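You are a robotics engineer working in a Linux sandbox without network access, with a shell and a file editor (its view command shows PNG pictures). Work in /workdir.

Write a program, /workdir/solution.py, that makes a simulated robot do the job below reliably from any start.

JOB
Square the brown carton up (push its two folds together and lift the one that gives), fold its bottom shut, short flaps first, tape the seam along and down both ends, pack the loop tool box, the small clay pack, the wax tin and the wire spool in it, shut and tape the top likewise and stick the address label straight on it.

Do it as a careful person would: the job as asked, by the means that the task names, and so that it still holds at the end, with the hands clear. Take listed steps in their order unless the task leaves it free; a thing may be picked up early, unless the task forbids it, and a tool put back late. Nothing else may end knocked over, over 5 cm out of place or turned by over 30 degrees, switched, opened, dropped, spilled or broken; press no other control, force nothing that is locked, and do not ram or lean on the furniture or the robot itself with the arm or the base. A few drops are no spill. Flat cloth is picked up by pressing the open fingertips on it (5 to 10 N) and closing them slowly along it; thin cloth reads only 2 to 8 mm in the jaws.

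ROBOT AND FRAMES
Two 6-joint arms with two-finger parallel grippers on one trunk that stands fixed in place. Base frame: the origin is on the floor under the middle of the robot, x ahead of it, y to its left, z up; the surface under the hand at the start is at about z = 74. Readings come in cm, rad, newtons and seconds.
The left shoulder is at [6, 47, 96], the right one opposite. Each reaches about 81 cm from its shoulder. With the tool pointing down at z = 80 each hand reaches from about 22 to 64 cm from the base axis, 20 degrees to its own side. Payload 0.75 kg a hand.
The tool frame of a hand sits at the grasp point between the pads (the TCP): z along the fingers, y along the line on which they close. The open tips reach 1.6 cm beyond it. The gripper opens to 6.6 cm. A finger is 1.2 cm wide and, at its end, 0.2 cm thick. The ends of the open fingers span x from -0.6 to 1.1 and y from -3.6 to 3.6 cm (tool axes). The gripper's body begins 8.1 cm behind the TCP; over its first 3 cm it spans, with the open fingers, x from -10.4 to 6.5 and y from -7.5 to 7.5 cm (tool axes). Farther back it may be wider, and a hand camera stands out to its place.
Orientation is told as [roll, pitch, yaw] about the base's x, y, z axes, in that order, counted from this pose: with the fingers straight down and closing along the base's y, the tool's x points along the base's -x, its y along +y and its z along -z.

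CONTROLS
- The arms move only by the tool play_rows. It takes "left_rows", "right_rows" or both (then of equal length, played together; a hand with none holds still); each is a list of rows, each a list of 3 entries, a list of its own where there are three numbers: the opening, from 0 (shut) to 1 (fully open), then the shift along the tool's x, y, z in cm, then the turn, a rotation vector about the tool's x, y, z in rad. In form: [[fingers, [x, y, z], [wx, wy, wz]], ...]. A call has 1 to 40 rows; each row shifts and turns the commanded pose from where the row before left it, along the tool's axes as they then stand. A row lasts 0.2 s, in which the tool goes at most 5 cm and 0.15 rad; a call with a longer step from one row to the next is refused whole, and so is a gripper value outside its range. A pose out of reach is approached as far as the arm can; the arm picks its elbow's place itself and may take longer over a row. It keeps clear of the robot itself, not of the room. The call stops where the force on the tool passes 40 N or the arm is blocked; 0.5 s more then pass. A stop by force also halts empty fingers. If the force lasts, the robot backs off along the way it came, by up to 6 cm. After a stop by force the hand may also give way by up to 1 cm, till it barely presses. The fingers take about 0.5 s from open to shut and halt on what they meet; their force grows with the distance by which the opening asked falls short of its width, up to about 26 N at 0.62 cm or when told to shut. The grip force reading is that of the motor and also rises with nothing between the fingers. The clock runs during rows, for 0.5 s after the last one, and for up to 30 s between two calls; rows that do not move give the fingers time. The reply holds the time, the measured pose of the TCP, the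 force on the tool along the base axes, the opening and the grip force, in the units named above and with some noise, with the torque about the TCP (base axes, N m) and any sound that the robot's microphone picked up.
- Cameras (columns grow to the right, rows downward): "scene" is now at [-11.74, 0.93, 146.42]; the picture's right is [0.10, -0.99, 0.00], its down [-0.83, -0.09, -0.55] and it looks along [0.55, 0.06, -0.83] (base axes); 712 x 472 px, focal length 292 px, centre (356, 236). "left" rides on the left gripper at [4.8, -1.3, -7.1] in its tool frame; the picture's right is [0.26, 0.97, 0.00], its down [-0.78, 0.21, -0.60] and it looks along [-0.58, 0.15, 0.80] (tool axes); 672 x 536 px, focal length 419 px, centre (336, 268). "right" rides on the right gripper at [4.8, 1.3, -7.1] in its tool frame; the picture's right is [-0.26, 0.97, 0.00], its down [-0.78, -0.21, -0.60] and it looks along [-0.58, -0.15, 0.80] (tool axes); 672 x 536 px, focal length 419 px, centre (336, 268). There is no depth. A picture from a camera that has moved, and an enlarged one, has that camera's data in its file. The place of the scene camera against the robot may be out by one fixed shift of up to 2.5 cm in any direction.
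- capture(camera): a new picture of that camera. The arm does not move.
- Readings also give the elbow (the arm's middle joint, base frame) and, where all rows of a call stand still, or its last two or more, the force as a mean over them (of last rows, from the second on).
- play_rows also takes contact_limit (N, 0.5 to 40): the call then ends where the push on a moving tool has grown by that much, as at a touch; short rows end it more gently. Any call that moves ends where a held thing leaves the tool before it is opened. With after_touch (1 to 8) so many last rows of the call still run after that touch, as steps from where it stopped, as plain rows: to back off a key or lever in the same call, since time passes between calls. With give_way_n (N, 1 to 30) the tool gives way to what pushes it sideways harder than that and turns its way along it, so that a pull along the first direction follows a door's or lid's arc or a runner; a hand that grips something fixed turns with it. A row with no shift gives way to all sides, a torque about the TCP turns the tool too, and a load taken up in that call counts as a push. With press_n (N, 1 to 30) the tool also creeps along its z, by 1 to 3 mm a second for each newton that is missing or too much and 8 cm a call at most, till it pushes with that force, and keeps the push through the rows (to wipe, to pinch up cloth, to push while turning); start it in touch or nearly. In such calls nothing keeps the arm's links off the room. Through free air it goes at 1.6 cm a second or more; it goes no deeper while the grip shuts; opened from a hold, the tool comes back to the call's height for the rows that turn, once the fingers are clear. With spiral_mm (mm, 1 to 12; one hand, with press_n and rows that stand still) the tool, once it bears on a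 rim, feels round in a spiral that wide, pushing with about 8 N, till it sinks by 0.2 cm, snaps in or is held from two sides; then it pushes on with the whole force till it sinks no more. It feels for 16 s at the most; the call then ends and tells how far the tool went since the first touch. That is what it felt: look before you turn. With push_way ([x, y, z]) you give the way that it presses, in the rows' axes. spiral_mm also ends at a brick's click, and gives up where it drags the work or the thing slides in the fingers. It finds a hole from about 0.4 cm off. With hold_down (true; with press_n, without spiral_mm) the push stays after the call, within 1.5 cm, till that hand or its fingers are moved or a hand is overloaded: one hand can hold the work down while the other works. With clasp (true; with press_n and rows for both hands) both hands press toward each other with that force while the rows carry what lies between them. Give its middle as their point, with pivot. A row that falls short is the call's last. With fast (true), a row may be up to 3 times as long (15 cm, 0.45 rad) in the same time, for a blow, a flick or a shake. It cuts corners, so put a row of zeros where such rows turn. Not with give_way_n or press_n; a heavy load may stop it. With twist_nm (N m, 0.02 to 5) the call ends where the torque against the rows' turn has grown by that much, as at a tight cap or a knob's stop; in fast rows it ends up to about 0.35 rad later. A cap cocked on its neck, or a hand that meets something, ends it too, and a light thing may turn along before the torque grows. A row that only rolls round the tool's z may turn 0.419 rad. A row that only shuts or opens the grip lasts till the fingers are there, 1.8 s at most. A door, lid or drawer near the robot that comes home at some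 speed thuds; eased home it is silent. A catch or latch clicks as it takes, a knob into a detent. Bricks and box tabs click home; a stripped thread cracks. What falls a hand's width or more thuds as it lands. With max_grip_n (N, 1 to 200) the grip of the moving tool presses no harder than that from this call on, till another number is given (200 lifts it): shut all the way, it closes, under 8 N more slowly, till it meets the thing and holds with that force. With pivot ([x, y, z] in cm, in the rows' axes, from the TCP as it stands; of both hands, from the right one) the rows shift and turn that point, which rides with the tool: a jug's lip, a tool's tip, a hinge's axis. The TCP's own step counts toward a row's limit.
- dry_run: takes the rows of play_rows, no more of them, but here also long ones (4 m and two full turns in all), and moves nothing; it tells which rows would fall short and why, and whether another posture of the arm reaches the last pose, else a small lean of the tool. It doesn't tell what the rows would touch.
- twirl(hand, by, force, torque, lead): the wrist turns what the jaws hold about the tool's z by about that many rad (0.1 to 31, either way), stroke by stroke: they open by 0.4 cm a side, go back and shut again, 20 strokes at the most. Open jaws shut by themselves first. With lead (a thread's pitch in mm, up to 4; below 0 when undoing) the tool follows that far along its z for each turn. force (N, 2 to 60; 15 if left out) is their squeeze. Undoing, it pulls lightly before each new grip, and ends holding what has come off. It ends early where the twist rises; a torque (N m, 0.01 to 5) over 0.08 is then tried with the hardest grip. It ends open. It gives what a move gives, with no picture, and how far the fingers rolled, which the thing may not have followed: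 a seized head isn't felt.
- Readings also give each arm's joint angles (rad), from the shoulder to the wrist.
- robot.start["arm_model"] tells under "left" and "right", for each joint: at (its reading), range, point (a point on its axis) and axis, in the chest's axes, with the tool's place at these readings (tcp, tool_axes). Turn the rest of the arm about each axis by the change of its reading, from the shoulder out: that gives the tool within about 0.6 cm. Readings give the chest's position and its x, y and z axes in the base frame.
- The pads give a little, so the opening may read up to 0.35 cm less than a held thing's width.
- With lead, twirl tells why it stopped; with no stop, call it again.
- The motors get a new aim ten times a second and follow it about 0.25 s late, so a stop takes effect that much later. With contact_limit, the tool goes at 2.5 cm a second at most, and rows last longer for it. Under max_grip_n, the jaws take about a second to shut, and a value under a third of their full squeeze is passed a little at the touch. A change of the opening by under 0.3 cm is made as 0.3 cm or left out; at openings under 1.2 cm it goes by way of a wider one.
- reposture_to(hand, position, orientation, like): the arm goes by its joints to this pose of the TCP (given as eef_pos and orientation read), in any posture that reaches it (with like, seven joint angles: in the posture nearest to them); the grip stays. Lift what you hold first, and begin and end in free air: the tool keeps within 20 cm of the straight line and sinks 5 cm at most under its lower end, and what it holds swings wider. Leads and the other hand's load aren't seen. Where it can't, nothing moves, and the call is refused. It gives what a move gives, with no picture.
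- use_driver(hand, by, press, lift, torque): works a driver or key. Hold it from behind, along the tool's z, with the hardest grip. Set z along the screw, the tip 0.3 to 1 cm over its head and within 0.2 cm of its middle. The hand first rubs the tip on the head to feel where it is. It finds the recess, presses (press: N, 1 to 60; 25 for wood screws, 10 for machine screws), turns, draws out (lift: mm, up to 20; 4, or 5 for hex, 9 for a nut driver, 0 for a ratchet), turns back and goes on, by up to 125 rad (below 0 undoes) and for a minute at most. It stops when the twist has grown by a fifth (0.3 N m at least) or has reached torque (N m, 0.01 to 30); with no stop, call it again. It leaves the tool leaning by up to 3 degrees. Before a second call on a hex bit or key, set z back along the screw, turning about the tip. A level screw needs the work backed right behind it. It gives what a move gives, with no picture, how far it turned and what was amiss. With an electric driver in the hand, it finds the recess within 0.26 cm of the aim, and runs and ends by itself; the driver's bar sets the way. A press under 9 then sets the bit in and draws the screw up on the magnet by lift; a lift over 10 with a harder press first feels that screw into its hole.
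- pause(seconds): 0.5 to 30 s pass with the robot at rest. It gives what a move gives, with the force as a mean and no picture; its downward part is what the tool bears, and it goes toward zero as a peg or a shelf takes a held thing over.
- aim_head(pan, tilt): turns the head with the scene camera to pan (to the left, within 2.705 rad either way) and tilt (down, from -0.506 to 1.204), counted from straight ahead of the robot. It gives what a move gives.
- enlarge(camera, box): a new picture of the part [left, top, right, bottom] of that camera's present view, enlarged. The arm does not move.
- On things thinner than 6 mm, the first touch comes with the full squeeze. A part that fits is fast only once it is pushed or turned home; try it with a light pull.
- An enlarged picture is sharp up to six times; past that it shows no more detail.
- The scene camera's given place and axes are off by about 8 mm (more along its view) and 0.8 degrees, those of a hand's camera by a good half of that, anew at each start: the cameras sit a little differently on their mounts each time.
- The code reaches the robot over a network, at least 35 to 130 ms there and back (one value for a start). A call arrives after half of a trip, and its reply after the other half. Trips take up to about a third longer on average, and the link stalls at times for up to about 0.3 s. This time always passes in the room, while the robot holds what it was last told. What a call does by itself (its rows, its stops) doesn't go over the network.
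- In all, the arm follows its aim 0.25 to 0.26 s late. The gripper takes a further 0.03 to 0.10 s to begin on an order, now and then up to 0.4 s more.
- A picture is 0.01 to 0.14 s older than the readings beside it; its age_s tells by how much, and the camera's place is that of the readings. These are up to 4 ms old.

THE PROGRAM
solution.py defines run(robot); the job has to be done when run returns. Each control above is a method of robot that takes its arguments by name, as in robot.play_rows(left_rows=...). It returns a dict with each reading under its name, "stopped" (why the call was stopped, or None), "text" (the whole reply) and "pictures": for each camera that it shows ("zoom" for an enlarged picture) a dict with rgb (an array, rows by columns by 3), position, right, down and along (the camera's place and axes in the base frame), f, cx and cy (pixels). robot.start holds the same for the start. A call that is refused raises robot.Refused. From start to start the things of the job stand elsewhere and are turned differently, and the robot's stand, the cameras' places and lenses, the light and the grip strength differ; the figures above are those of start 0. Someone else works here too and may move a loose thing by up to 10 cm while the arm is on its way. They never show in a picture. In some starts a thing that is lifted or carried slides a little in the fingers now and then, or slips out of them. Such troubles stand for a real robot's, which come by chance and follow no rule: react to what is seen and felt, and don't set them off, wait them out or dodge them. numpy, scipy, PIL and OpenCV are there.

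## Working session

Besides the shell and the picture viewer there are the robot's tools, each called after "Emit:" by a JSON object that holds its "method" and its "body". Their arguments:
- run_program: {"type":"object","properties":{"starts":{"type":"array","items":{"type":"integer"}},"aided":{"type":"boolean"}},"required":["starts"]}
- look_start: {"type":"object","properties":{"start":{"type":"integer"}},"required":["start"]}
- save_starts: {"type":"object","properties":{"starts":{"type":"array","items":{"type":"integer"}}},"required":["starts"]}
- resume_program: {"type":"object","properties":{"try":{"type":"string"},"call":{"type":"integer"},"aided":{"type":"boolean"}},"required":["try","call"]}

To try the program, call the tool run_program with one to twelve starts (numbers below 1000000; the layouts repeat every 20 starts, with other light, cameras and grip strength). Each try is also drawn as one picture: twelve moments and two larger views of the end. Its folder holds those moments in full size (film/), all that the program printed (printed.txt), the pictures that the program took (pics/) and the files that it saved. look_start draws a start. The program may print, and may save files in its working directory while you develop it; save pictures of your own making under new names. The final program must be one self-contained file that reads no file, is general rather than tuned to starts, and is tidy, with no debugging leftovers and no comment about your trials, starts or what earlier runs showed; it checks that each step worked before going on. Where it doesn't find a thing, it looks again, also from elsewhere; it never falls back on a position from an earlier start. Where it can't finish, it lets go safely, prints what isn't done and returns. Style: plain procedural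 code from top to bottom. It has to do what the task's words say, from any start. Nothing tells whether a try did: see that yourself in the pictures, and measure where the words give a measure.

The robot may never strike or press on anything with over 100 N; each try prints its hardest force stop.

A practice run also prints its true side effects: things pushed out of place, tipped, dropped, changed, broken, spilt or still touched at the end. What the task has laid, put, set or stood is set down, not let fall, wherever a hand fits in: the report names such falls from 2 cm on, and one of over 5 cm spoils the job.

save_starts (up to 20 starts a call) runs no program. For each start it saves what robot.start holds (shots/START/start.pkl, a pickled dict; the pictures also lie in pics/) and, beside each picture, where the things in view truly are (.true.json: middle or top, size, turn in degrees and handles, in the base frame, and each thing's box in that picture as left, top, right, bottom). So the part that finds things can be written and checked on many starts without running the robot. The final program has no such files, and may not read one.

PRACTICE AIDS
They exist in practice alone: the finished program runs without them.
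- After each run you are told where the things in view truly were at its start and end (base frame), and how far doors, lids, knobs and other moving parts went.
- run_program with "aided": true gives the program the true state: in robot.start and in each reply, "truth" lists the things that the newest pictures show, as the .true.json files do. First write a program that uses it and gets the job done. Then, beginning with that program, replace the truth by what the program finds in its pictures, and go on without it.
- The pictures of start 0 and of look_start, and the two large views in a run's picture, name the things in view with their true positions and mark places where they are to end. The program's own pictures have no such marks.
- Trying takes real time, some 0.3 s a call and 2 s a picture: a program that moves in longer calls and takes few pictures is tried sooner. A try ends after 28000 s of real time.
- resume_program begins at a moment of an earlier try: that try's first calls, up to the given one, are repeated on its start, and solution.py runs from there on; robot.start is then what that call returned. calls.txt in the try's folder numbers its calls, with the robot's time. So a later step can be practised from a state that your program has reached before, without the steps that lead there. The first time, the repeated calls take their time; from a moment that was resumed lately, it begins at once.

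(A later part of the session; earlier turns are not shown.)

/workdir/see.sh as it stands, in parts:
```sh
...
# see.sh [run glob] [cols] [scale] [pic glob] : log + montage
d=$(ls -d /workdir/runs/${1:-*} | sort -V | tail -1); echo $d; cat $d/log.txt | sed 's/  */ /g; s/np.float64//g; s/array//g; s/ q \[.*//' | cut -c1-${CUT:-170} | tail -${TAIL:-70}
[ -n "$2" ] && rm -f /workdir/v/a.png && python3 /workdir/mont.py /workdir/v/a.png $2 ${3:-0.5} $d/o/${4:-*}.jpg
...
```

Emit:
{"method": "run_program", "body": {"starts": [2,3,7,9,12,13,15], "aided": true}}

```text
start 2: the program ran to its end; ended at 1017 s after 566 calls; force stops 0; side effects: none; picture: runs/126_start2/film.png
truly, at the start (base frame, cm): loop tool box middle [50.3, 21.0, 75.2], turned 1.0 degrees; brown carton inside top [46.1, -11.4, 81.8], turned -114.0 degrees; small clay pack middle [46.2, 11.0, 75.6], turned 69.0 degrees; wax tin middle [44.5, 29.7, 75.3], turned -152.0 degrees; wire spool middle [63.4, 33.4, 75.7], turned -176.0 degrees; address label middle [63.4, 15.1, 81.5], turned -78.0 degrees; brown carton front bottom flap middle [42.1, -9.6, 74.2], turned to 0.0 degrees (shut 90.0, open 0.0); brown carton left bottom flap middle [43.9, -6.5, 74.8], turned to 0.0 degrees (shut 90.0, open 0.0); brown carton back bottom flap middle [36.0, -23.3, 75.1], turned to 0.0 degrees (shut 90.0, open 0.0); brown carton left wall middle [51.4, -9.9, 74.8], turned to 2.0 degrees (shut 90.0, open 0.0); brown carton back wall middle [43.9, -26.8, 75.1], turned to 178.0 degrees (shut 90.0, open 0.0); brown carton left top flap middle [58.9, -13.2, 74.8], turned to 0.0 degrees (shut 90.0, open 0.0); brown carton front top flap middle [57.9, -16.6, 74.2], turned to 0.0 degrees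 (shut 90.0, open 0.0); brown carton back top flap middle [51.8, -30.3, 75.1], turned to 0.0 degrees (shut 90.0, open 0.0); lid middle [51.0, 42.5, 84.6], turned -90.0 degrees; shellac tub middle [51.0, 42.5, 79.4], turned -90.0 degrees
truly, at the end (base frame, cm): brown carton middle [32.5, -14.1, 86.4], turned -74.0 degrees; loop tool box middle [50.3, 21.0, 75.2], turned 1.0 degrees; brown carton inside top [39.9, -12.0, 90.6], turned -74.0 degrees; small clay pack middle [36.3, 35.1, 75.6], turned -100.0 degrees; wax tin middle [44.5, 29.7, 75.3], turned -152.0 degrees; wire spool middle [63.4, 33.4, 75.7], turned -176.0 degrees; address label middle [63.4, 15.1, 81.5], turned -78.0 degrees; lid middle [51.0, 42.5, 84.6], turned -90.0 degrees; brown carton right bottom flap middle [42.9, -22.8, 94.6], turned to 1.5 degrees (shut 90.0, open 0.0); lid middle [50.8, -72.4, 84.6], turned -88.0 degrees; shellac tub middle [51.0, 42.5, 79.4], turned -90.0 degrees; brown carton right wall middle [42.9, -22.9, 86.4], turned to 89.1 degrees (shut 90.0, open 0.0); brown carton front bottom flap middle [32.5, -14.1, 95.0], turned to 0.1 degrees (shut 90.0, open 0.0); clay slip tub middle [50.8, -72.4, 79.4], turned -88.0 degrees
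truly, parts that move: brown carton front bottom flap turns from 90 (shut) to 0 (open) degrees: 0 at the start, 0 to 0.1 on the way, 0.1 at the end; brown carton left bottom flap turns from 90 (shut) to 0 (open) degrees: 0 at the start, 0 to 0 on the way, -0 at the end; brown carton back bottom flap turns from 90 (shut) to 0 (open) degrees: 0 at the start, -8.3 to 0 on the way, -1.4 at the end; brown carton left wall turns from 90 (shut) to 0 (open) degrees: 2 at the start, 2 to 135 on the way, 88.9 at the end; brown carton back wall turns from 90 (shut) to 0 (open) degrees: 178 at the start, 45 to 178 on the way, 90.9 at the end; brown carton left top flap turns from 90 (shut) to 0 (open) degrees: 0 at the start, 0 to 0 on the way, -0 at the end; brown carton front top flap turns from 90 (shut) to 0 (open) degrees: 0 at the start, 0 to 1.3 on the way, 1.2 at the end; brown carton back top flap turns from 90 (shut) to 0 (open) degrees: 0 at the start, 0 to 0.1 on the way, 0.1 at the end

start 3: the program ran to its end; ended at 749 s after 413 calls; force stops 0; side effects: none; picture: runs/126_start3/film.png
truly, at the start (base frame, cm): brown carton middle [45.1, -12.6, 74.2], turned -91.0 degrees; loop tool box middle [35.9, 27.6, 75.2], turned 18.0 degrees; brown carton inside top [40.9, -12.6, 81.8], turned -91.0 degrees; small clay pack middle [49.7, 19.0, 75.6], turned 4.0 degrees; wax tin middle [47.7, 9.2, 75.3], turned 6.0 degrees; wire spool middle [40.6, 11.6, 75.7], turned -81.0 degrees; address label middle [62.2, 14.0, 81.5], turned -90.0 degrees; brown carton front bottom flap middle [36.5, -12.5, 74.2], turned to 0.0 degrees (shut 90.0, open 0.0); brown carton left bottom flap middle [36.9, -9.0, 74.8], turned to 0.0 degrees (shut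 90.0, open 0.0); brown carton back bottom flap middle [36.3, -27.5, 75.1], turned to 0.0 degrees (shut 90.0, open 0.0); brown carton left wall middle [45.2, -9.1, 74.8], turned to 2.0 degrees (shut 90.0, open 0.0); brown carton back wall middle [45.0, -27.6, 75.1], turned to 178.0 degrees (shut 90.0, open 0.0); brown carton front top flap middle [53.8, -12.7, 74.2], turned to 0.0 degrees (shut 90.0, open 0.0); brown carton left top flap middle [53.4, -9.2, 74.8], turned to 0.0 degrees (shut 90.0, open 0.0); brown carton back top flap middle [53.6, -27.7, 75.1], turned to 0.0 degrees (shut 90.0, open 0.0); lid middle [46.0, 42.5, 84.6], turned -90.0 degrees
truly, at the end (base frame, cm): brown carton middle [29.5, -15.2, 86.4], turned -76.0 degrees; loop tool box middle [35.9, 27.6, 75.2], turned 18.0 degrees; brown carton inside top [36.9, -13.4, 90.6], turned -76.0 degrees; small clay pack middle [49.7, 19.0, 75.6], turned 4.0 degrees; wax tin middle [48.4, 10.1, 75.3], turned 3.0 degrees; wire spool middle [37.6, 17.7, 75.7], turned -82.0 degrees; address label middle [62.2, 14.0, 81.5], turned -90.0 degrees; lid middle [46.0, -72.0, 84.6], turned -90.0 degrees; clay slip tub middle [46.0, -72.0, 79.4], turned -90.0 degrees; red tape gun middle [52.2, -55.8, 76.9], turned 6.0 degrees; lid middle [46.0, 42.5, 84.6], turned -90.0 degrees; brown carton right bottom flap middle [39.6, -24.4, 94.6], turned to -0.0 degrees (shut 90.0, open 0.0); shellac tub middle [46.0, 42.5, 79.4], turned -90.0 degrees; brown carton right wall middle [39.6, -24.4, 86.4], turned to 88.8 degrees (shut 90.0, open 0.0); lid middle [78.0, -61.0, 84.6], turned -90.0 degrees; brown carton right top flap middle [39.6, -24.4, 78.2], turned to 0.0 degrees (shut 90.0, open 0.0)
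truly, parts that move: brown carton front bottom flap turns from 90 (shut) to 0 (open) degrees: 0 at the start, 0 to 0.1 on the way, 0 at the end; brown carton left bottom flap turns from 90 (shut) to 0 (open) degrees: 0 at the start, 0 to 0 on the way, -0 at the end; brown carton back bottom flap turns from 90 (shut) to 0 (open) degrees: 0 at the start, -8.3 to 0.2 on the way, 0.2 at the end; brown carton left wall turns from 90 (shut) to 0 (open) degrees: 2 at the start, 2 to 135 on the way, 88.8 at the end; brown carton back wall turns from 90 (shut) to 0 (open) degrees: 178 at the start, 45 to 178 on the way, 91.2 at the end; brown carton front top flap turns from 90 (shut) to 0 (open) degrees: 0 at the start, 0 to 1.3 on the way, 1.3 at the end; brown carton left top flap turns from 90 (shut) to 0 (open) degrees: 0 at the start, 0 to 0.1 on the way, 0.1 at the end; brown carton back top flap turns from 90 (shut) to 0 (open) degrees: 0 at the start, 0 to 0.1 on the way, 0.1 at the end
While trying to make room: the wire spool has been moved
While trying to leave the tape gun lying in its place: the gun's handle is not in the right hand
While trying to leave the tape gun lying in its place: the gun's handle is not in the right hand
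While trying to leave the tape gun lying in its place: the gun's handle is not in the right hand
While trying to leave the tape gun lying in its place: the gun's handle is not in the right hand
FAILED leave the tape gun lying in its place

start 7: the program ran to its end; ended at 683 s after 348 calls; force stops 1, the hardest at 59 N; side effects: none; picture: runs/126_start7/film.png
truly, at the start (base frame, cm): brown carton middle [40.6, -8.0, 74.2], turned -65.0 degrees; loop tool box middle [40.3, 17.1, 75.2], turned -104.0 degrees; brown carton inside top [36.8, -9.8, 81.8], turned -65.0 degrees; small clay pack middle [50.1, 35.8, 75.6], turned -172.0 degrees; wax tin middle [29.6, 9.2, 75.3], turned 97.0 degrees; wire spool middle [30.0, 25.2, 75.7], turned -90.0 degrees; address label middle [53.6, 18.5, 81.5], turned -54.0 degrees; lid middle [41.0, 47.5, 84.6], turned -90.0 degrees; label feeder middle [55.7, 20.1, 77.7], turned -54.0 degrees; brown carton left bottom flap middle [31.7, -8.3, 74.8], turned to 0.0 degrees (shut 90.0, open 0.0); brown carton front bottom flap middle [32.8, -11.7, 74.2], turned to 0.0 degrees (shut 90.0, open 0.0); brown carton left wall middle [39.1, -4.9, 74.8], turned to 2.0 degrees (shut 90.0, open 0.0); shellac tub middle [41.0, 47.5, 79.4], turned -90.0 degrees; brown carton left top flap middle [46.6, -1.4, 74.8], turned to 0.0 degrees (shut 90.0, open 0.0); brown carton front top flap middle [48.4, -4.4, 74.2], turned to 0.0 degrees (shut 90.0, open 0.0); brown carton back bottom flap middle [39.1, -25.3, 75.1], turned to 0.0 degrees (shut 90.0, open 0.0)
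truly, at the end (base frame, cm): brown carton middle [26.9, -10.3, 86.4], turned -69.0 degrees; loop tool box middle [41.1, 21.4, 75.2], turned -101.0 degrees; brown carton inside top [34.1, -7.5, 90.6], turned -69.0 degrees; small clay pack middle [50.1, 35.8, 75.6], turned -172.0 degrees; wax tin middle [37.2, 31.6, 75.3], turned 157.0 degrees; wire spool middle [30.0, 25.2, 75.7], turned -90.0 degrees; address label middle [53.6, 18.5, 81.5], turned -54.0 degrees; red tape gun middle [44.9, -32.2, 78.9], turned -77.0 degrees; lid middle [41.0, -67.0, 84.6], turned -90.0 degrees; lid middle [73.0, -56.0, 84.6], turned -90.0 degrees; lid middle [41.0, 47.5, 84.6], turned -90.0 degrees; clay slip tub middle [41.0, -67.0, 79.4], turned -90.0 degrees; brown carton right bottom flap middle [38.2, -18.2, 94.6], turned to 0.0 degrees (shut 90.0, open 0.0); mould soap tub middle [73.0, -56.0, 79.4], turned -90.0 degrees; brown carton right wall middle [38.2, -18.2, 86.4], turned to 88.1 degrees (shut 90.0, open 0.0); shellac tub middle [41.0, 47.5, 79.4], turned -90.0 degrees
truly, parts that move: brown carton left bottom flap turns from 90 (shut) to 0 (open) degrees: 0 at the start, 0 to 0 on the way, -0 at the end; brown carton front bottom flap turns from 90 (shut) to 0 (open) degrees: 0 at the start, 0 to 0.1 on the way, 0 at the end; brown carton left wall turns from 90 (shut) to 0 (open) degrees: 2 at the start, 2 to 135 on the way, 88.3 at the end; brown carton left top flap turns from 90 (shut) to 0 (open) degrees: 0 at the start, 0 to 0.7 on the way, 0.7 at the end; brown carton front top flap turns from 90 (shut) to 0 (open) degrees: 0 at the start, 0 to 1.3 on the way, 1.2 at the end; brown carton back bottom flap turns from 90 (shut) to 0 (open) degrees: 0 at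 the start, -7.1 to 0.1 on the way, -0.7 at the end; brown carton back wall turns from 90 (shut) to 0 (open) degrees: 178 at the start, 45 to 178 on the way, 91.9 at the end; brown carton back top flap turns from 90 (shut) to 0 (open) degrees: 0 at the start, 0 to 0.1 on the way, 0.1 at the end
While trying to leave the tape gun lying in its place: stopped in row 10 (right hand): the force on the tool passed its limit at 59 N (the readings are from after the stop); the commanded pose is now the measured one
FAILED leave the tape gun lying in its place

start 9: the program ran to its end; ended at 690 s after 390 calls; force stops 6, the hardest at 52 N; side effects: none; picture: runs/126_start9/film.png
truly, at the start (base frame, cm): loop tool box middle [33.8, 10.9, 75.2], turned 12.0 degrees; brown carton inside top [33.6, -12.7, 81.8], turned -76.0 degrees; small clay pack middle [58.3, 37.4, 75.6], turned -20.0 degrees; wax tin middle [38.6, 20.4, 75.3], turned 109.0 degrees; wire spool middle [34.5, 31.1, 75.7], turned 176.0 degrees; address label middle [49.4, 16.7, 81.5], turned -65.0 degrees; lid middle [41.0, 47.5, 84.6], turned -90.0 degrees; brown carton left wall middle [36.8, -8.3, 74.8], turned to 2.0 degrees (shut 90.0, open 0.0); label feeder middle [51.8, 17.8, 77.7], turned -65.0 degrees; brown carton left bottom flap middle [28.8, -10.2, 74.8], turned to 0.0 degrees (shut 90.0, open 0.0); shellac tub middle [41.0, 47.5, 79.4], turned -90.0 degrees; brown carton front bottom flap middle [29.3, -13.7, 74.2], turned to 0.0 degrees (shut 90.0, open 0.0); brown carton left top flap middle [44.8, -6.3, 74.8], turned to 0.0 degrees (shut 90.0, open 0.0); brown carton front top flap middle [46.0, -9.6, 74.2], turned to 0.0 degrees (shut 90.0, open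 0.0); brown carton back wall middle [41.2, -26.2, 75.1], turned to 178.0 degrees (shut 90.0, open 0.0); brown carton back bottom flap middle [32.8, -28.3, 75.1], turned to 0.0 degrees (shut 90.0, open 0.0)
truly, at the end (base frame, cm): brown carton middle [27.7, -9.9, 86.4], turned -75.0 degrees; loop tool box middle [28.0, 42.1, 75.2], turned 80.0 degrees; brown carton inside top [35.1, -8.0, 90.6], turned -75.0 degrees; small clay pack middle [58.3, 37.4, 75.6], turned -20.0 degrees; wax tin middle [38.6, 20.4, 75.3], turned 109.0 degrees; wire spool middle [34.5, 31.1, 75.7], turned 176.0 degrees; address label middle [49.4, 16.7, 81.5], turned -65.0 degrees; lid middle [41.0, 47.5, 84.6], turned -90.0 degrees; lid middle [41.0, -67.0, 84.6], turned -90.0 degrees; shellac tub middle [41.0, 47.5, 79.4], turned -90.0 degrees; clay slip tub middle [41.0, -67.0, 79.4], turned -90.0 degrees; red tape gun middle [44.6, -41.4, 78.9], turned 6.0 degrees; brown carton right bottom flap middle [38.1, -19.0, 94.6], turned to -0.0 degrees (shut 90.0, open 0.0)
truly, parts that move: brown carton left wall turns from 90 (shut) to 0 (open) degrees: 2 at the start, 2 to 135 on the way, 87.8 at the end; brown carton left bottom flap turns from 90 (shut) to 0 (open) degrees: 0 at the start, 0 to 1 on the way, 1 at the end; brown carton front bottom flap turns from 90 (shut) to 0 (open) degrees: 0 at the start, 0 to 0.1 on the way, 0.1 at the end; brown carton left top flap turns from 90 (shut) to 0 (open) degrees: 0 at the start, 0 to 0 on the way, -0 at the end; brown carton front top flap turns from 90 (shut) to 0 (open) degrees: 0 at the start, 0 to 1.3 on the way, 1.3 at the end; brown carton back wall turns from 90 (shut) to 0 (open) degrees: 178 at the start, 45 to 178 on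 the way, 92.3 at the end; brown carton back bottom flap turns from 90 (shut) to 0 (open) degrees: 0 at the start, -6.8 to 0 on the way, -0.1 at the end; brown carton back top flap turns from 90 (shut) to 0 (open) degrees: 0 at the start, 0 to 0 on the way, 0 at the end
While trying to square the carton up: the fold has not given
While trying to leave the tape gun lying in its place: stopped in row 10 (right hand): the force on the tool passed its limit at 50 N (the readings are from after the stop); the commanded pose is now the measured one
While trying to leave the tape gun lying in its place: stopped in row 10 (right hand): the force on the tool passed its limit at 50 N (the readings are from after the stop); the commanded pose is now the measured one
While trying to leave the tape gun lying in its place: stopped in row 10 (right hand): the force on the tool passed its limit at 43 N (the readings are from after the stop); the commanded pose is now the measured one
While trying to leave the tape gun lying in its place: stopped in row 10 (right hand): the force on the tool passed its limit at 40 N (the readings are from after the stop); the commanded pose is now the measured one
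While trying to leave the tape gun lying in its place: stopped in row 2 (right hand): the force on the tool passed its limit at 52 N (the readings are from after the stop); the commanded pose is now the measured one
While trying to leave the tape gun lying in its place: stopped in row 10 (right hand): the force on the tool passed its limit at 40 N (the readings are from after the stop); the commanded pose is now the measured one
FAILED leave the tape gun lying in its place

start 12: the program ran to its end; ended at 900 s after 489 calls; force stops 0; side effects: none; picture: runs/126_start12/film.png
truly, at the start (base frame, cm): brown carton middle [46.8, -9.1, 74.2], turned -77.0 degrees; loop tool box middle [45.8, 16.2, 75.2], turned 32.0 degrees; brown carton inside top [42.7, -10.0, 81.8], turned -77.0 degrees; small clay pack middle [32.6, 15.7, 75.6], turned 1.0 degrees; wax tin middle [33.3, 30.4, 75.3], turned -177.0 degrees; wire spool middle [54.8, 31.3, 75.7], turned -152.0 degrees; address label middle [59.9, 14.1, 81.5], turned -76.0 degrees; lid middle [46.0, 47.5, 84.6], turned -90.0 degrees; shellac tub middle [46.0, 47.5, 79.4], turned -90.0 degrees; brown carton left bottom flap middle [38.0, -7.5, 74.8], turned to 0.0 degrees (shut 90.0, open 0.0); brown carton front bottom flap middle [38.4, -11.0, 74.2], turned to 0.0 degrees (shut 90.0, open 0.0); label feeder middle [62.4, 14.8, 77.7], turned -76.0 degrees; brown carton left wall middle [46.0, -5.7, 74.8], turned to 2.0 degrees (shut 90.0, open 0.0); brown carton back bottom flap middle [41.7, -25.6, 75.1], turned to 0.0 degrees (shut 90.0, open 0.0); brown carton left top flap middle [54.1, -3.9, 74.8], turned to 0.0 degrees (shut 90.0, open 0.0); brown carton front top flap middle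 [55.2, -7.2, 74.2], turned to 0.0 degrees (shut 90.0, open 0.0)
truly, at the end (base frame, cm): brown carton middle [28.6, -14.7, 86.4], turned -77.0 degrees; loop tool box middle [45.8, 16.2, 75.2], turned 32.0 degrees; brown carton inside top [36.1, -12.9, 90.6], turned -77.0 degrees; small clay pack middle [40.0, 23.8, 75.6], turned 40.0 degrees; wax tin middle [33.3, 30.4, 75.3], turned -177.0 degrees; wire spool middle [54.8, 31.3, 75.7], turned -152.0 degrees; address label middle [59.9, 14.1, 81.5], turned -76.0 degrees; lid middle [46.0, 47.5, 84.6], turned -90.0 degrees; lid middle [46.0, -67.0, 84.6], turned -90.0 degrees; brown carton right bottom flap middle [38.7, -23.8, 94.6], turned to 1.5 degrees (shut 90.0, open 0.0); shellac tub middle [46.0, 47.5, 79.4], turned -90.0 degrees; clay slip tub middle [46.0, -67.0, 79.4], turned -90.0 degrees; brown carton right wall middle [38.8, -23.9, 86.4], turned to 88.4 degrees (shut 90.0, open 0.0); brown carton front bottom flap middle [28.6, -14.6, 95.0], turned to 0.1 degrees (shut 90.0, open 0.0); red tape gun middle [48.8, -43.5, 76.9], turned 5.0 degrees
truly, parts that move: brown carton left bottom flap turns from 90 (shut) to 0 (open) degrees: 0 at the start, 0 to 0 on the way, -0 at the end; brown carton front bottom flap turns from 90 (shut) to 0 (open) degrees: 0 at the start, 0 to 0.2 on the way, 0.1 at the end; brown carton left wall turns from 90 (shut) to 0 (open) degrees: 2 at the start, 2 to 135 on the way, 88.4 at the end; brown carton back bottom flap turns from 90 (shut) to 0 (open) degrees: 0 at the start, -8.4 to 0 on the way, -0.9 at the end; brown carton left top flap turns from 90 (shut) to 0 (open) degrees: 0 at the start, 0 to 0 on the way, -0 at the end; brown carton front top flap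 turns from 90 (shut) to 0 (open) degrees: 0 at the start, 0 to 1.7 on the way, 1.7 at the end; brown carton back wall turns from 90 (shut) to 0 (open) degrees: 178 at the start, 45 to 178 on the way, 91.6 at the end; brown carton back top flap turns from 90 (shut) to 0 (open) degrees: 0 at the start, 0 to 0.1 on the way, 0.1 at the end

start 13: the program ran to its end; ended at 943 s after 542 calls; force stops 1, the hardest at 50 N; side effects: none; picture: runs/126_start13/film.png
truly, at the start (base frame, cm): brown carton middle [42.2, -6.5, 74.2], turned -59.0 degrees; loop tool box middle [55.9, 34.5, 75.2], turned 171.0 degrees; brown carton inside top [38.6, -8.6, 81.8], turned -59.0 degrees; small clay pack middle [44.7, 14.4, 75.6], turned 60.0 degrees; wax tin middle [33.1, 19.7, 75.3], turned -53.0 degrees; wire spool middle [32.7, 39.3, 75.7], turned 145.0 degrees; address label middle [60.5, 21.2, 81.5], turned -94.0 degrees; brown carton left bottom flap middle [33.3, -7.7, 74.8], turned to 0.0 degrees (shut 90.0, open 0.0); brown carton left wall middle [40.4, -3.5, 74.8], turned to 2.0 degrees (shut 90.0, open 0.0); brown carton front bottom flap middle [34.8, -10.9, 74.2], turned to 0.0 degrees (shut 90.0, open 0.0); brown carton left top flap middle [47.5, 0.7, 74.8], turned to 0.0 degrees (shut 90.0, open 0.0); brown carton front top flap middle [49.6, -2.1, 74.2], turned to 0.0 degrees (shut 90.0, open 0.0); brown carton back bottom flap middle [42.4, -23.8, 75.1], turned to 0.0 degrees (shut 90.0, open 0.0); brown carton back wall middle [49.8, -19.4, 75.1], turned to 178.0 degrees (shut 90.0, open 0.0); lid middle [46.0, 47.5, 84.6], turned -90.0 degrees; brown carton back top flap middle [57.3, -15.0, 75.1], turned to 0.0 degrees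 (shut 90.0, open 0.0)
truly, at the end (base frame, cm): brown carton middle [27.7, -14.1, 86.4], turned -78.0 degrees; loop tool box middle [55.9, 34.5, 75.2], turned 171.0 degrees; brown carton inside top [35.2, -12.5, 90.6], turned -78.0 degrees; small clay pack middle [45.0, 15.2, 75.6], turned 60.0 degrees; wax tin middle [33.1, 19.7, 75.3], turned -53.0 degrees; wire spool middle [32.7, 39.3, 75.7], turned 145.0 degrees; address label middle [60.5, 21.2, 81.5], turned -94.0 degrees; lid middle [46.0, 47.5, 84.6], turned -90.0 degrees; lid middle [46.0, -67.1, 84.6], turned -90.0 degrees; brown carton right bottom flap middle [37.5, -23.5, 94.6], turned to 1.4 degrees (shut 90.0, open 0.0); shellac tub middle [46.0, 47.5, 79.4], turned -90.0 degrees; clay slip tub middle [46.0, -67.1, 79.4], turned -90.0 degrees; brown carton right wall middle [37.5, -23.6, 86.4], turned to 89.3 degrees (shut 90.0, open 0.0); brown carton front bottom flap middle [27.7, -14.1, 95.0], turned to 0.3 degrees (shut 90.0, open 0.0); red tape gun middle [48.7, -43.2, 76.9], turned 5.0 degrees
truly, parts that move: brown carton left bottom flap turns from 90 (shut) to 0 (open) degrees: 0 at the start, 0 to 0 on the way, -0 at the end; brown carton left wall turns from 90 (shut) to 0 (open) degrees: 2 at the start, 2 to 135 on the way, 88.3 at the end; brown carton front bottom flap turns from 90 (shut) to 0 (open) degrees: 0 at the start, 0 to 0.3 on the way, 0.3 at the end; brown carton left top flap turns from 90 (shut) to 0 (open) degrees: 0 at the start, 0 to 0 on the way, -0 at the end; brown carton front top flap turns from 90 (shut) to 0 (open) degrees: 0 at the start, 0 to 1.7 on the way, 1.7 at the end; brown carton back bottom flap turns from 90 (shut) to 0 (open) degrees: 0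 at the start, -8.2 to 0 on the way, -0.1 at the end; brown carton back wall turns from 90 (shut) to 0 (open) degrees: 178 at the start, 45 to 178 on the way, 90.7 at the end; brown carton back top flap turns from 90 (shut) to 0 (open) degrees: 0 at the start, -0.1 to 0 on the way, -0.1 at the end
While trying to leave the tape gun lying in its place: stopped in row 2 (right hand): the force on the tool passed its limit at 50 N (the readings are from after the stop); the commanded pose is now the measured one

start 15: the program ran to its end; ended at 928 s after 528 calls; force stops 1, the hardest at 49 N; side effects: kit tub was pushed out of place; picture: runs/126_start15/film.png
truly, at the start (base frame, cm): loop tool box middle [38.7, 16.7, 75.2], turned -25.0 degrees; brown carton inside top [40.3, -11.4, 81.8], turned -93.0 degrees; small clay pack middle [34.4, 29.3, 75.6], turned -71.0 degrees; wax tin middle [49.8, 26.8, 75.3], turned -18.0 degrees; wire spool middle [38.2, 7.1, 75.7], turned -124.0 degrees; address label middle [55.6, 11.7, 81.5], turned -96.0 degrees; lid middle [41.0, 42.5, 84.6], turned -90.0 degrees; brown carton back bottom flap middle [35.2, -26.2, 75.1], turned to 0.0 degrees (shut 90.0, open 0.0); brown carton front bottom flap middle [35.9, -11.2, 74.2], turned to 0.0 degrees (shut 90.0, open 0.0); brown carton left bottom flap middle [36.5, -7.7, 74.8], turned to 0.0 degrees (shut 90.0, open 0.0); brown carton back wall middle [43.9, -26.6, 75.1], turned to 178.0 degrees (shut 90.0, open 0.0); brown carton left wall middle [44.7, -8.1, 74.8], turned to 2.0 degrees (shut 90.0, open 0.0); shellac tub middle [41.0, 42.5, 79.4], turned -90.0 degrees; brown carton back top flap middle [52.5, -27.0, 75.1], turned to 0.0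 degrees (shut 90.0, open 0.0); brown carton front top flap middle [53.2, -12.0, 74.2], turned to 0.0 degrees (shut 90.0, open 0.0); label feeder middle [58.2, 11.5, 77.7], turned -96.0 degrees
truly, at the end (base frame, cm): brown carton middle [27.8, -11.9, 86.4], turned -75.0 degrees; loop tool box middle [38.7, 16.7, 75.2], turned -25.0 degrees; brown carton inside top [35.2, -9.8, 90.6], turned -75.0 degrees; small clay pack middle [34.4, 29.3, 75.6], turned -71.0 degrees; wax tin middle [49.8, 26.8, 75.3], turned -18.0 degrees; wire spool middle [27.3, 23.4, 75.7], turned 156.0 degrees; address label middle [55.6, 11.7, 81.5], turned -96.0 degrees; brown carton right bottom flap middle [38.3, -20.8, 94.6], turned to 0.2 degrees (shut 90.0, open 0.0); red tape gun middle [37.3, -48.5, 82.7], turned -74.0 degrees; brown carton right wall middle [38.3, -20.8, 86.4], turned to 88.4 degrees (shut 90.0, open 0.0); brown carton front bottom flap middle [27.8, -11.9, 95.0], turned to 0.2 degrees (shut 90.0, open 0.0); lid middle [41.0, 42.5, 84.6], turned -90.0 degrees; brown carton right top flap middle [38.2, -20.7, 78.2], turned to 1.3 degrees (shut 90.0, open 0.0); brown carton back bottom flap middle [42.8, -8.1, 95.0], turned to -1.2 degrees (shut 90.0, open 0.0); shellac tub middle [41.0, 42.5, 79.4], turned -90.0 degrees; brown carton back wall middle [42.7, -8.2, 86.4], turned to 91.6 degrees (shut 90.0, open 0.0)
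truly, parts that move: brown carton back bottom flap turns from 90 (shut) to 0 (open) degrees: 0 at the start, -7.9 to 0 on the way, -1.2 at the end; brown carton front bottom flap turns from 90 (shut) to 0 (open) degrees: 0 at the start, 0 to 0.2 on the way, 0.2 at the end; brown carton left bottom flap turns from 90 (shut) to 0 (open) degrees: 0 at the start, 0 to 0 on the way, -0 at the end; brown carton back wall turns from 90 (shut) to 0 (open) degrees: 178 at the start, 45 to 178 on the way, 91.6 at the end; brown carton left wall turns from 90 (shut) to 0 (open) degrees: 2 at the start, 2 to 135 on the way, 88.5 at the end; brown carton back top flap turns from 90 (shut) to 0 (open) degrees: 0 at the start, 0 to 0.2 on the way, 0.2 at the end; brown carton front top flap turns from 90 (shut) to 0 (open) degrees: 0 at the start, 0 to 1.3 on the way, 1.3 at the end; brown carton left top flap turns from 90 (shut) to 0 (open) degrees: 0 at the start, 0 to 0 on the way, -0 at the end
While trying to leave the tape gun lying in its place: the gun's handle is not in the right hand
While trying to leave the tape gun lying in its place: stopped in row 9 (right hand): the force on the tool passed its limit at 49 N (the readings are from after the stop); the commanded pose is now the measured one
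FAILED leave the tape gun lying in its place
```

```bash
cd /workdir; ls; wc -l dev/*.py; for s in 3 7 9 15; do echo "=== $s"; sed -n '/== done 4/,$p' runs/126_start$s/log.txt | sed 's/  */ /g' | grep -E "gun |note (draw|replace)|dropped|MISHAP|where|stop" | cut -c1-200 | head -40; done
```

```text
dev
dev_old1
dev_old2
dev_r108
dev_r112
dev_r124
dev_r124b
ed.py
lg.sh
mont.py
pics
resume.txt
runs
see.sh
shots
solution.py
start0
tl.sh
v
   261 dev/back.py
     9 dev/base0.py
    35 dev/dbg.py
   102 dev/exp_close.py
    49 dev/exp_gun1.py
    33 dev/exp_sq1.py
    56 dev/exp_stand.py
    87 dev/exp_tape.py
    68 dev/exp_tape1.py
    51 dev/exp_tape2.py
    77 dev/exp_twist.py
    47 dev/fake.py
    63 dev/fitflat.py
    43 dev/fitjoint.py
    22 dev/fitk.py
   378 dev/front.py
    72 dev/hooks.py
   654 dev/job.py
    41 dev/kin.py
    34 dev/layouts.py
    34 dev/lib0.py
    70 dev/mock.py
   332 dev/motion.py
   161 dev/motion_old.py
   190 dev/see2.py
    20 dev/t1.py
    28 dev/t2.py
    16 dev/t3.py
    17 dev/tfit.py
    19 dev/tgun.py
    21 dev/tools.py
    12 dev/tthings.py
   595 dev/vision.py
  3697 total
=== 3
[184] gun 0.86 0 [ 52.1 -46.5 5.6] next 0.0 err [-0.1 0.4 -0. ] 5.0 0
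dropped
[215] gun 0.90 2 [ 50.8 -45.8 69. ] next 0.83 err [ 0. 0.1 -0.1] 69.0 90
[215] note replace 6 1 15 -35 0.4
[241] gun 0.47 2 [ 48. -45. -70.1] next 0.61 err [ 0.8 -0.6 -0.1] -71.0 90
[241] note replace 2.5 -1 -15 35 1.2
[267] gun 0.51 4 [ 51.6 -52. -34.9] next 0.98 err [ 2.2 -0.4 -4.5] -29.0 90
[267] note replace 6 -1 -15 35 0.1
[271] MISHAP the gun's handle is not in the right hand
where grip:311 < replace_gun:429 < tidy_gun:442
[293] gun 0.22 4 [ 53.9 -54.6 -9. ] next 0.97 err [ 4.8 -0.2 -4.5] -11.0 90
[297] gun 0.00 0 [ 72. 12.5 -126. ] next 0.0 err [20.7 71.3 -5.8] -11.0 90
[301] gun 0.47 0 [ 57. -56.1 105. ] next 0.87 err [ 6.2 -4.6 -5.8] -11.0 90
[301] note replace 2.5 1 -15 0 1.2
[306] MISHAP the gun's handle is not in the right hand
where grip:311 < replace_gun:429 < tidy_gun:442
[328] gun 0.20 4 [ 54. -54.6 -8.6] next 0.97 err [ 4.8 -0.2 -4.5] -11.0 90
[332] gun 0.00 2 [ 46. -5. -108.4] next 1.14 err [-5.6 53.8 -3.9] -11.0 90
[336] gun 0.48 0 [ 56.9 -56. 105. ] next 0.87 err [ 6. -4.5 -5.8] -11.0 90
[336] note replace 2.5 1 -15 0 1.5
[343] MISHAP the gun's handle is not in the right hand
where grip:311 < replace_gun:429 < tidy_gun:442
[365] gun 0.33 4 [ 53.2 -54.5 -9.8] next 0.96 err [ 3.9 -0.1 -4.5] -11.0 90
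[365] note replace 6 -1 -15 35 0.1
[372] MISHAP the gun's handle is not in the right hand
where grip:311 < replace_gun:429 < tidy_gun:442
[394] gun 0.84 3 [ 51.1 -54. -9.4] next 0.99 err [-1.6 0.9 1.5] -10.0 90
[394] note replace 6 -1 0 35 1.8
== FAILED 6 leave the tape gun lying in its place tries 7 call 413 t 749.0
=== 7
[198] gun 0.89 0 [ 47.4 -42.4 4.1] next 0.0 err [ 0.1 -0.4 -0. ] 5.0 0
dropped
[229] gun 0.89 2 [ 45. -40.4 91.5] next 0.78 err [ 0.5 -0.4 -0.1] 92.0 90
[229] note replace 6 1 15 -35 0.4
[255] gun 0.00 2 [ 45.5 -39.4 -79.5] next 0.5 err [ 0.8 -0. -0.1] -77.0 90
[259] gun 0.89 2 [ 45.5 -39.2 -76.5] next 0.71 err [ 0.6 0.1 -0.1] -77.0 90
[259] note replace 2.5 -1 0 35 -1.4
[259] note draw 0 1 [ 3.5 -8.8 0. ]
[271] gun 0.00 2 [ 45.8 -38.6 -75. ] next 0.67 err [ 0.5 0.3 -0.1] -74.0 90
[275] gun 0.85 2 [ 45.9 -38.8 -73.1] next 0.71 err [ 0.5 0.1 -0.1] -74.0 90
[275] note replace 2.5 -1 0 35 -1.7
[275] note draw 0 1 [ 3.5 -9.2 0. ]
[286] gun 0.00 2 [ 45.8 -38.1 -73.5] next 0.56 err [ 0.6 0.1 -0.1] -73.0 90
[290] gun 0.84 2 [ 45.8 -38.1 -72.4] next 0.72 err [ 0.5 0.1 -0.1] -73.0 90
[290] note replace 2.5 -1 0 35 -2.4
[290] note draw 0 1 [ 3.7 -9.8 0. ]
[303] gun 0.81 2 [ 48.2 -45.6 -80.2] next 0.85 err [ 1.8 -2.3 -2.9] -71.0 90
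[303] note replace 2.5 -1 -15 35 1.5
 [305] STOP stopped in row 10 (right hand): the force on the tool passed its limit at 59 N (the readings are from after the stop); the commanded pose is now the m
[305] MISHAP stopped in row 10 (right hand): the force on the tool passed its limit at 59 N (the readings are from after the stop); the commanded pose is now the measured one
where approach:48 < replace_gun:426 < tidy_gun:442
[327] gun 0.00 2 [ 47. -37.6 -72.8] next 0.54 err [ 0.8 0. -0.1] -71.0 90
[331] gun 0.87 2 [ 47. -37.5 -70.9] next 0.72 err [ 0.7 0.1 -0.1] -71.0 90
[331] note replace 2.5 -1 0 35 -2.7
[331] note draw 0 1 [ 2.6 -10.4 0. ]
[341] gun 0.00 2 [ 46.4 -36.5 -76.1] next 0.49 err [ 0.5 0.3 -0.1] -75.0 90
[345] gun 0.89 2 [ 46.5 -36.5 -74.2] next 0.7 err [ 0.5 0.3 -0.1] -75.0 90
[345] note replace 2.5 -1 15 35 -2.8
[345] note draw 0 1 [ 2.8 -11.5 0. ]
== FAILED 6 leave the tape gun lying in its place tries 7 call 348 t 683.1
=== 9
[196] gun 0.95 0 [ 47.2 -42. 4.9] next 0.0 err [ 0. -0.1 -0. ] 5.0 0
dropped
[225] gun 0.91 2 [ 43.1 -40.4 103.1] next 0.79 err [ 0.4 0.1 -0.1] 103.0 90
[225] note replace 2.5 -1 -15 35 0.7
[250] gun 0.64 4 [ 47.5 -41.4 -178.5] next 0.96 err [ 6.9 0.3 -0.7] 2.0 90
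[250] note replace 6 -1 0 35 0.8
 [252] STOP stopped in row 10 (right hand): the force on the tool passed its limit at 50 N (the readings are from after the stop); the commanded pose is now the m
[252] MISHAP stopped in row 10 (right hand): the force on the tool passed its limit at 50 N (the readings are from after the stop); the commanded pose is now the measured one
where approach:48 < replace_gun:426 < tidy_gun:442
[274] gun 0.65 4 [ 48.6 -41.2 -178.9] next 0.99 err [ 6.7 0.3 -0.7] 2.0 90
[274] note replace 6 -1 0 35 0.9
 [276] STOP stopped in row 10 (right hand): the force on the tool passed its limit at 50 N (the readings are from after the stop); the commanded pose is now the m
[276] MISHAP stopped in row 10 (right hand): the force on the tool passed its limit at 50 N (the readings are from after the stop); the commanded pose is now the measured one
where approach:48 < replace_gun:426 < tidy_gun:442
[298] gun 0.64 4 [ 49.8 -40.8 -177.8] next 0.99 err [ 6.5 0.4 -0.7] 3.0 90
[298] note replace 6 -1 0 35 0.6
 [300] STOP stopped in row 10 (right hand): the force on the tool passed its limit at 43 N (the readings are from after the stop); the commanded pose is now the m
[300] MISHAP stopped in row 10 (right hand): the force on the tool passed its limit at 43 N (the readings are from after the stop); the commanded pose is now the measured one
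where approach:48 < replace_gun:426 < tidy_gun:442
[322] gun 0.34 4 [ 50.2 -40.1 -175.9] next 0.99 err [ 5.8 0.6 -0.7] 3.0 90
[322] note replace 6 -1 0 35 0.3
 [325] STOP stopped in row 10 (right hand): the force on the tool passed its limit at 40 N (the readings are from after the stop); the commanded pose is now the m
[325] MISHAP stopped in row 10 (right hand): the force on the tool passed its limit at 40 N (the readings are from after the stop); the commanded pose is now the measured one
where approach:48 < replace_gun:426 < tidy_gun:442
[348] gun 0.34 4 [ 51.4 -40. -177.4] next 0.98 err [ 5.8 0.6 -0.7] 4.0 90
[348] note replace 6 -1 0 35 0.7
 [351] STOP stopped in row 2 (right hand): the force on the tool passed its limit at 52 N (the readings are from after the stop); the commanded pose is now the me
[351] MISHAP stopped in row 2 (right hand): the force on the tool passed its limit at 52 N (the readings are from after the stop); the commanded pose is now the measured one
where settle:332 < approach:49 < replace_gun:426 < tidy_gun:442
[373] gun 0.35 4 [ 52.2 -40. -175.1] next 0.97 err [ 5.9 0.8 -0.7] 5.0 90
[373] note replace 2.5 1 15 -35 0.6
 [375] STOP stopped in row 10 (right hand): the force on the tool passed its limit at 40 N (the readings are from after the stop); the commanded pose is now the m
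[375] MISHAP stopped in row 10 (right hand): the force on the tool passed its limit at 40 N (the readings are from after the stop); the commanded pose is now the measured one
where approach:48 < replace_gun:426 < tidy_gun:442
== FAILED 6 leave the tape gun lying in its place tries 7 call 390 t 690.4
=== 15
[180] gun 0.89 0 [ 48. -47.1 4.5] next 0.0 err [ 0.8 -0.2 -0. ] 5.0 0
dropped
[209] gun 0.80 0 [ 57.8 -37.9 123.4] next 0.7
[209] note replace 6 -1 -30 0 0.6
[240] gun 0.85 0 [ 48.9 -46.8 3. ] next 0.72 err [ 1. 0.1 -0. ] 4.0 0
== done 6 leave the tape gun lying in its place tries 2 call 240 t 464.6
[243] gun 0.89 0 [ 48.6 -46.8 4.1] next 0.0 err [ 0.8 0. -0. ] 4.0 0
dropped
== done 7 drop tries 1 call 267 t 504.7 gun [44.5, -46.3] 100.0
[274] gun 0.90 2 [ 45. -42.2 100.5] next 0.81 err [ 1.2 0.1 -0.1] 100.0 90
[274] note replace 2.5 -1 -15 35 1.5
[301] gun 0.85 0 [ 50.5 -56.1 -1.1] next 0.72 err [ 1.1 0.2 -0. ] 0.0 0
== done 8 leave the tape gun lying in its place tries 2 call 301 t 560.1
[304] gun 0.91 0 [ 50.2 -56.1 0.4] next 0.0 err [ 0.8 0.1 -0. ] 0.0 0
dropped
[334] gun 0.89 2 [ 46.8 -41.8 94.5] next 0.8 err [ 1.3 0.1 -0.1] 95.0 90
[334] note replace 2.5 -1 -15 35 1.5
[359] gun 0.84 0 [ 51. -54. 1.9] next 0.71 err [ 1. 0.2 -0. ] 2.0 0
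== done 10 leave the tape gun lying in its place tries 2 call 359 t 652.9
[362] gun 0.90 0 [ 50.8 -54.5 1.1] next 0.0 err [ 0.8 -0.2 -0. ] 2.0 0
dropped
[391] gun 0.86 2 [ 47. -48.4 77.6] next 0.83 err [ 1.1 0.1 -0.1] 78.0 90
[391] note replace 6 1 15 -35 -0.1
 [399] STOP stopped in row 9 (right hand): the held thing left the tool; the commanded pose is now the measured one
[399] MISHAP the gun's handle is not in the right hand
where replace_gun:432 < tidy_gun:442
[421] gun 0.91 2 [ 46.2 -52.2 85.5] next 0.92 err [ 1.5 -0.6 -2.4] 78.0 90
[421] note replace 2.5 1 0 -35 -0.3
 [423] STOP stopped in row 9 (right hand): the force on the tool passed its limit at 49 N (the readings are from after the stop); the commanded pose is now the me
[423] MISHAP stopped in row 9 (right hand): the force on the tool passed its limit at 49 N (the readings are from after the stop); the commanded pose is now the measured one
where approach:48 < replace_gun:426 < tidy_gun:442
[445] gun 0.81 2 [ 45.8 -56.8 61.5] next 0.79 err [ 1.2 0. -0.1] 61.0 90
[445] note replace 2.5 1 0 -35 -3.6
[445] note draw 0 1 [ 5.4 15.1 0. ]
[455] gun 0.79 2 [ 44.4 -58.8 64.5] next 0.8 err [ 1.2 0. -0.1] 65.0 90
[455] note replace 6 -1 0 0 -4.2
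[455] note draw 0 1 [ 6.5 17.3 0. ]
[465] gun 0.85 2 [ 43.2 -61. 67.5] next 0.84 err [ 1.2 -0.1 -0.1] 67.0 90
[465] note replace 6 -1 0 35 -2.6
[465] note draw 20 1 [ 7.3 19.7 0. ]
```

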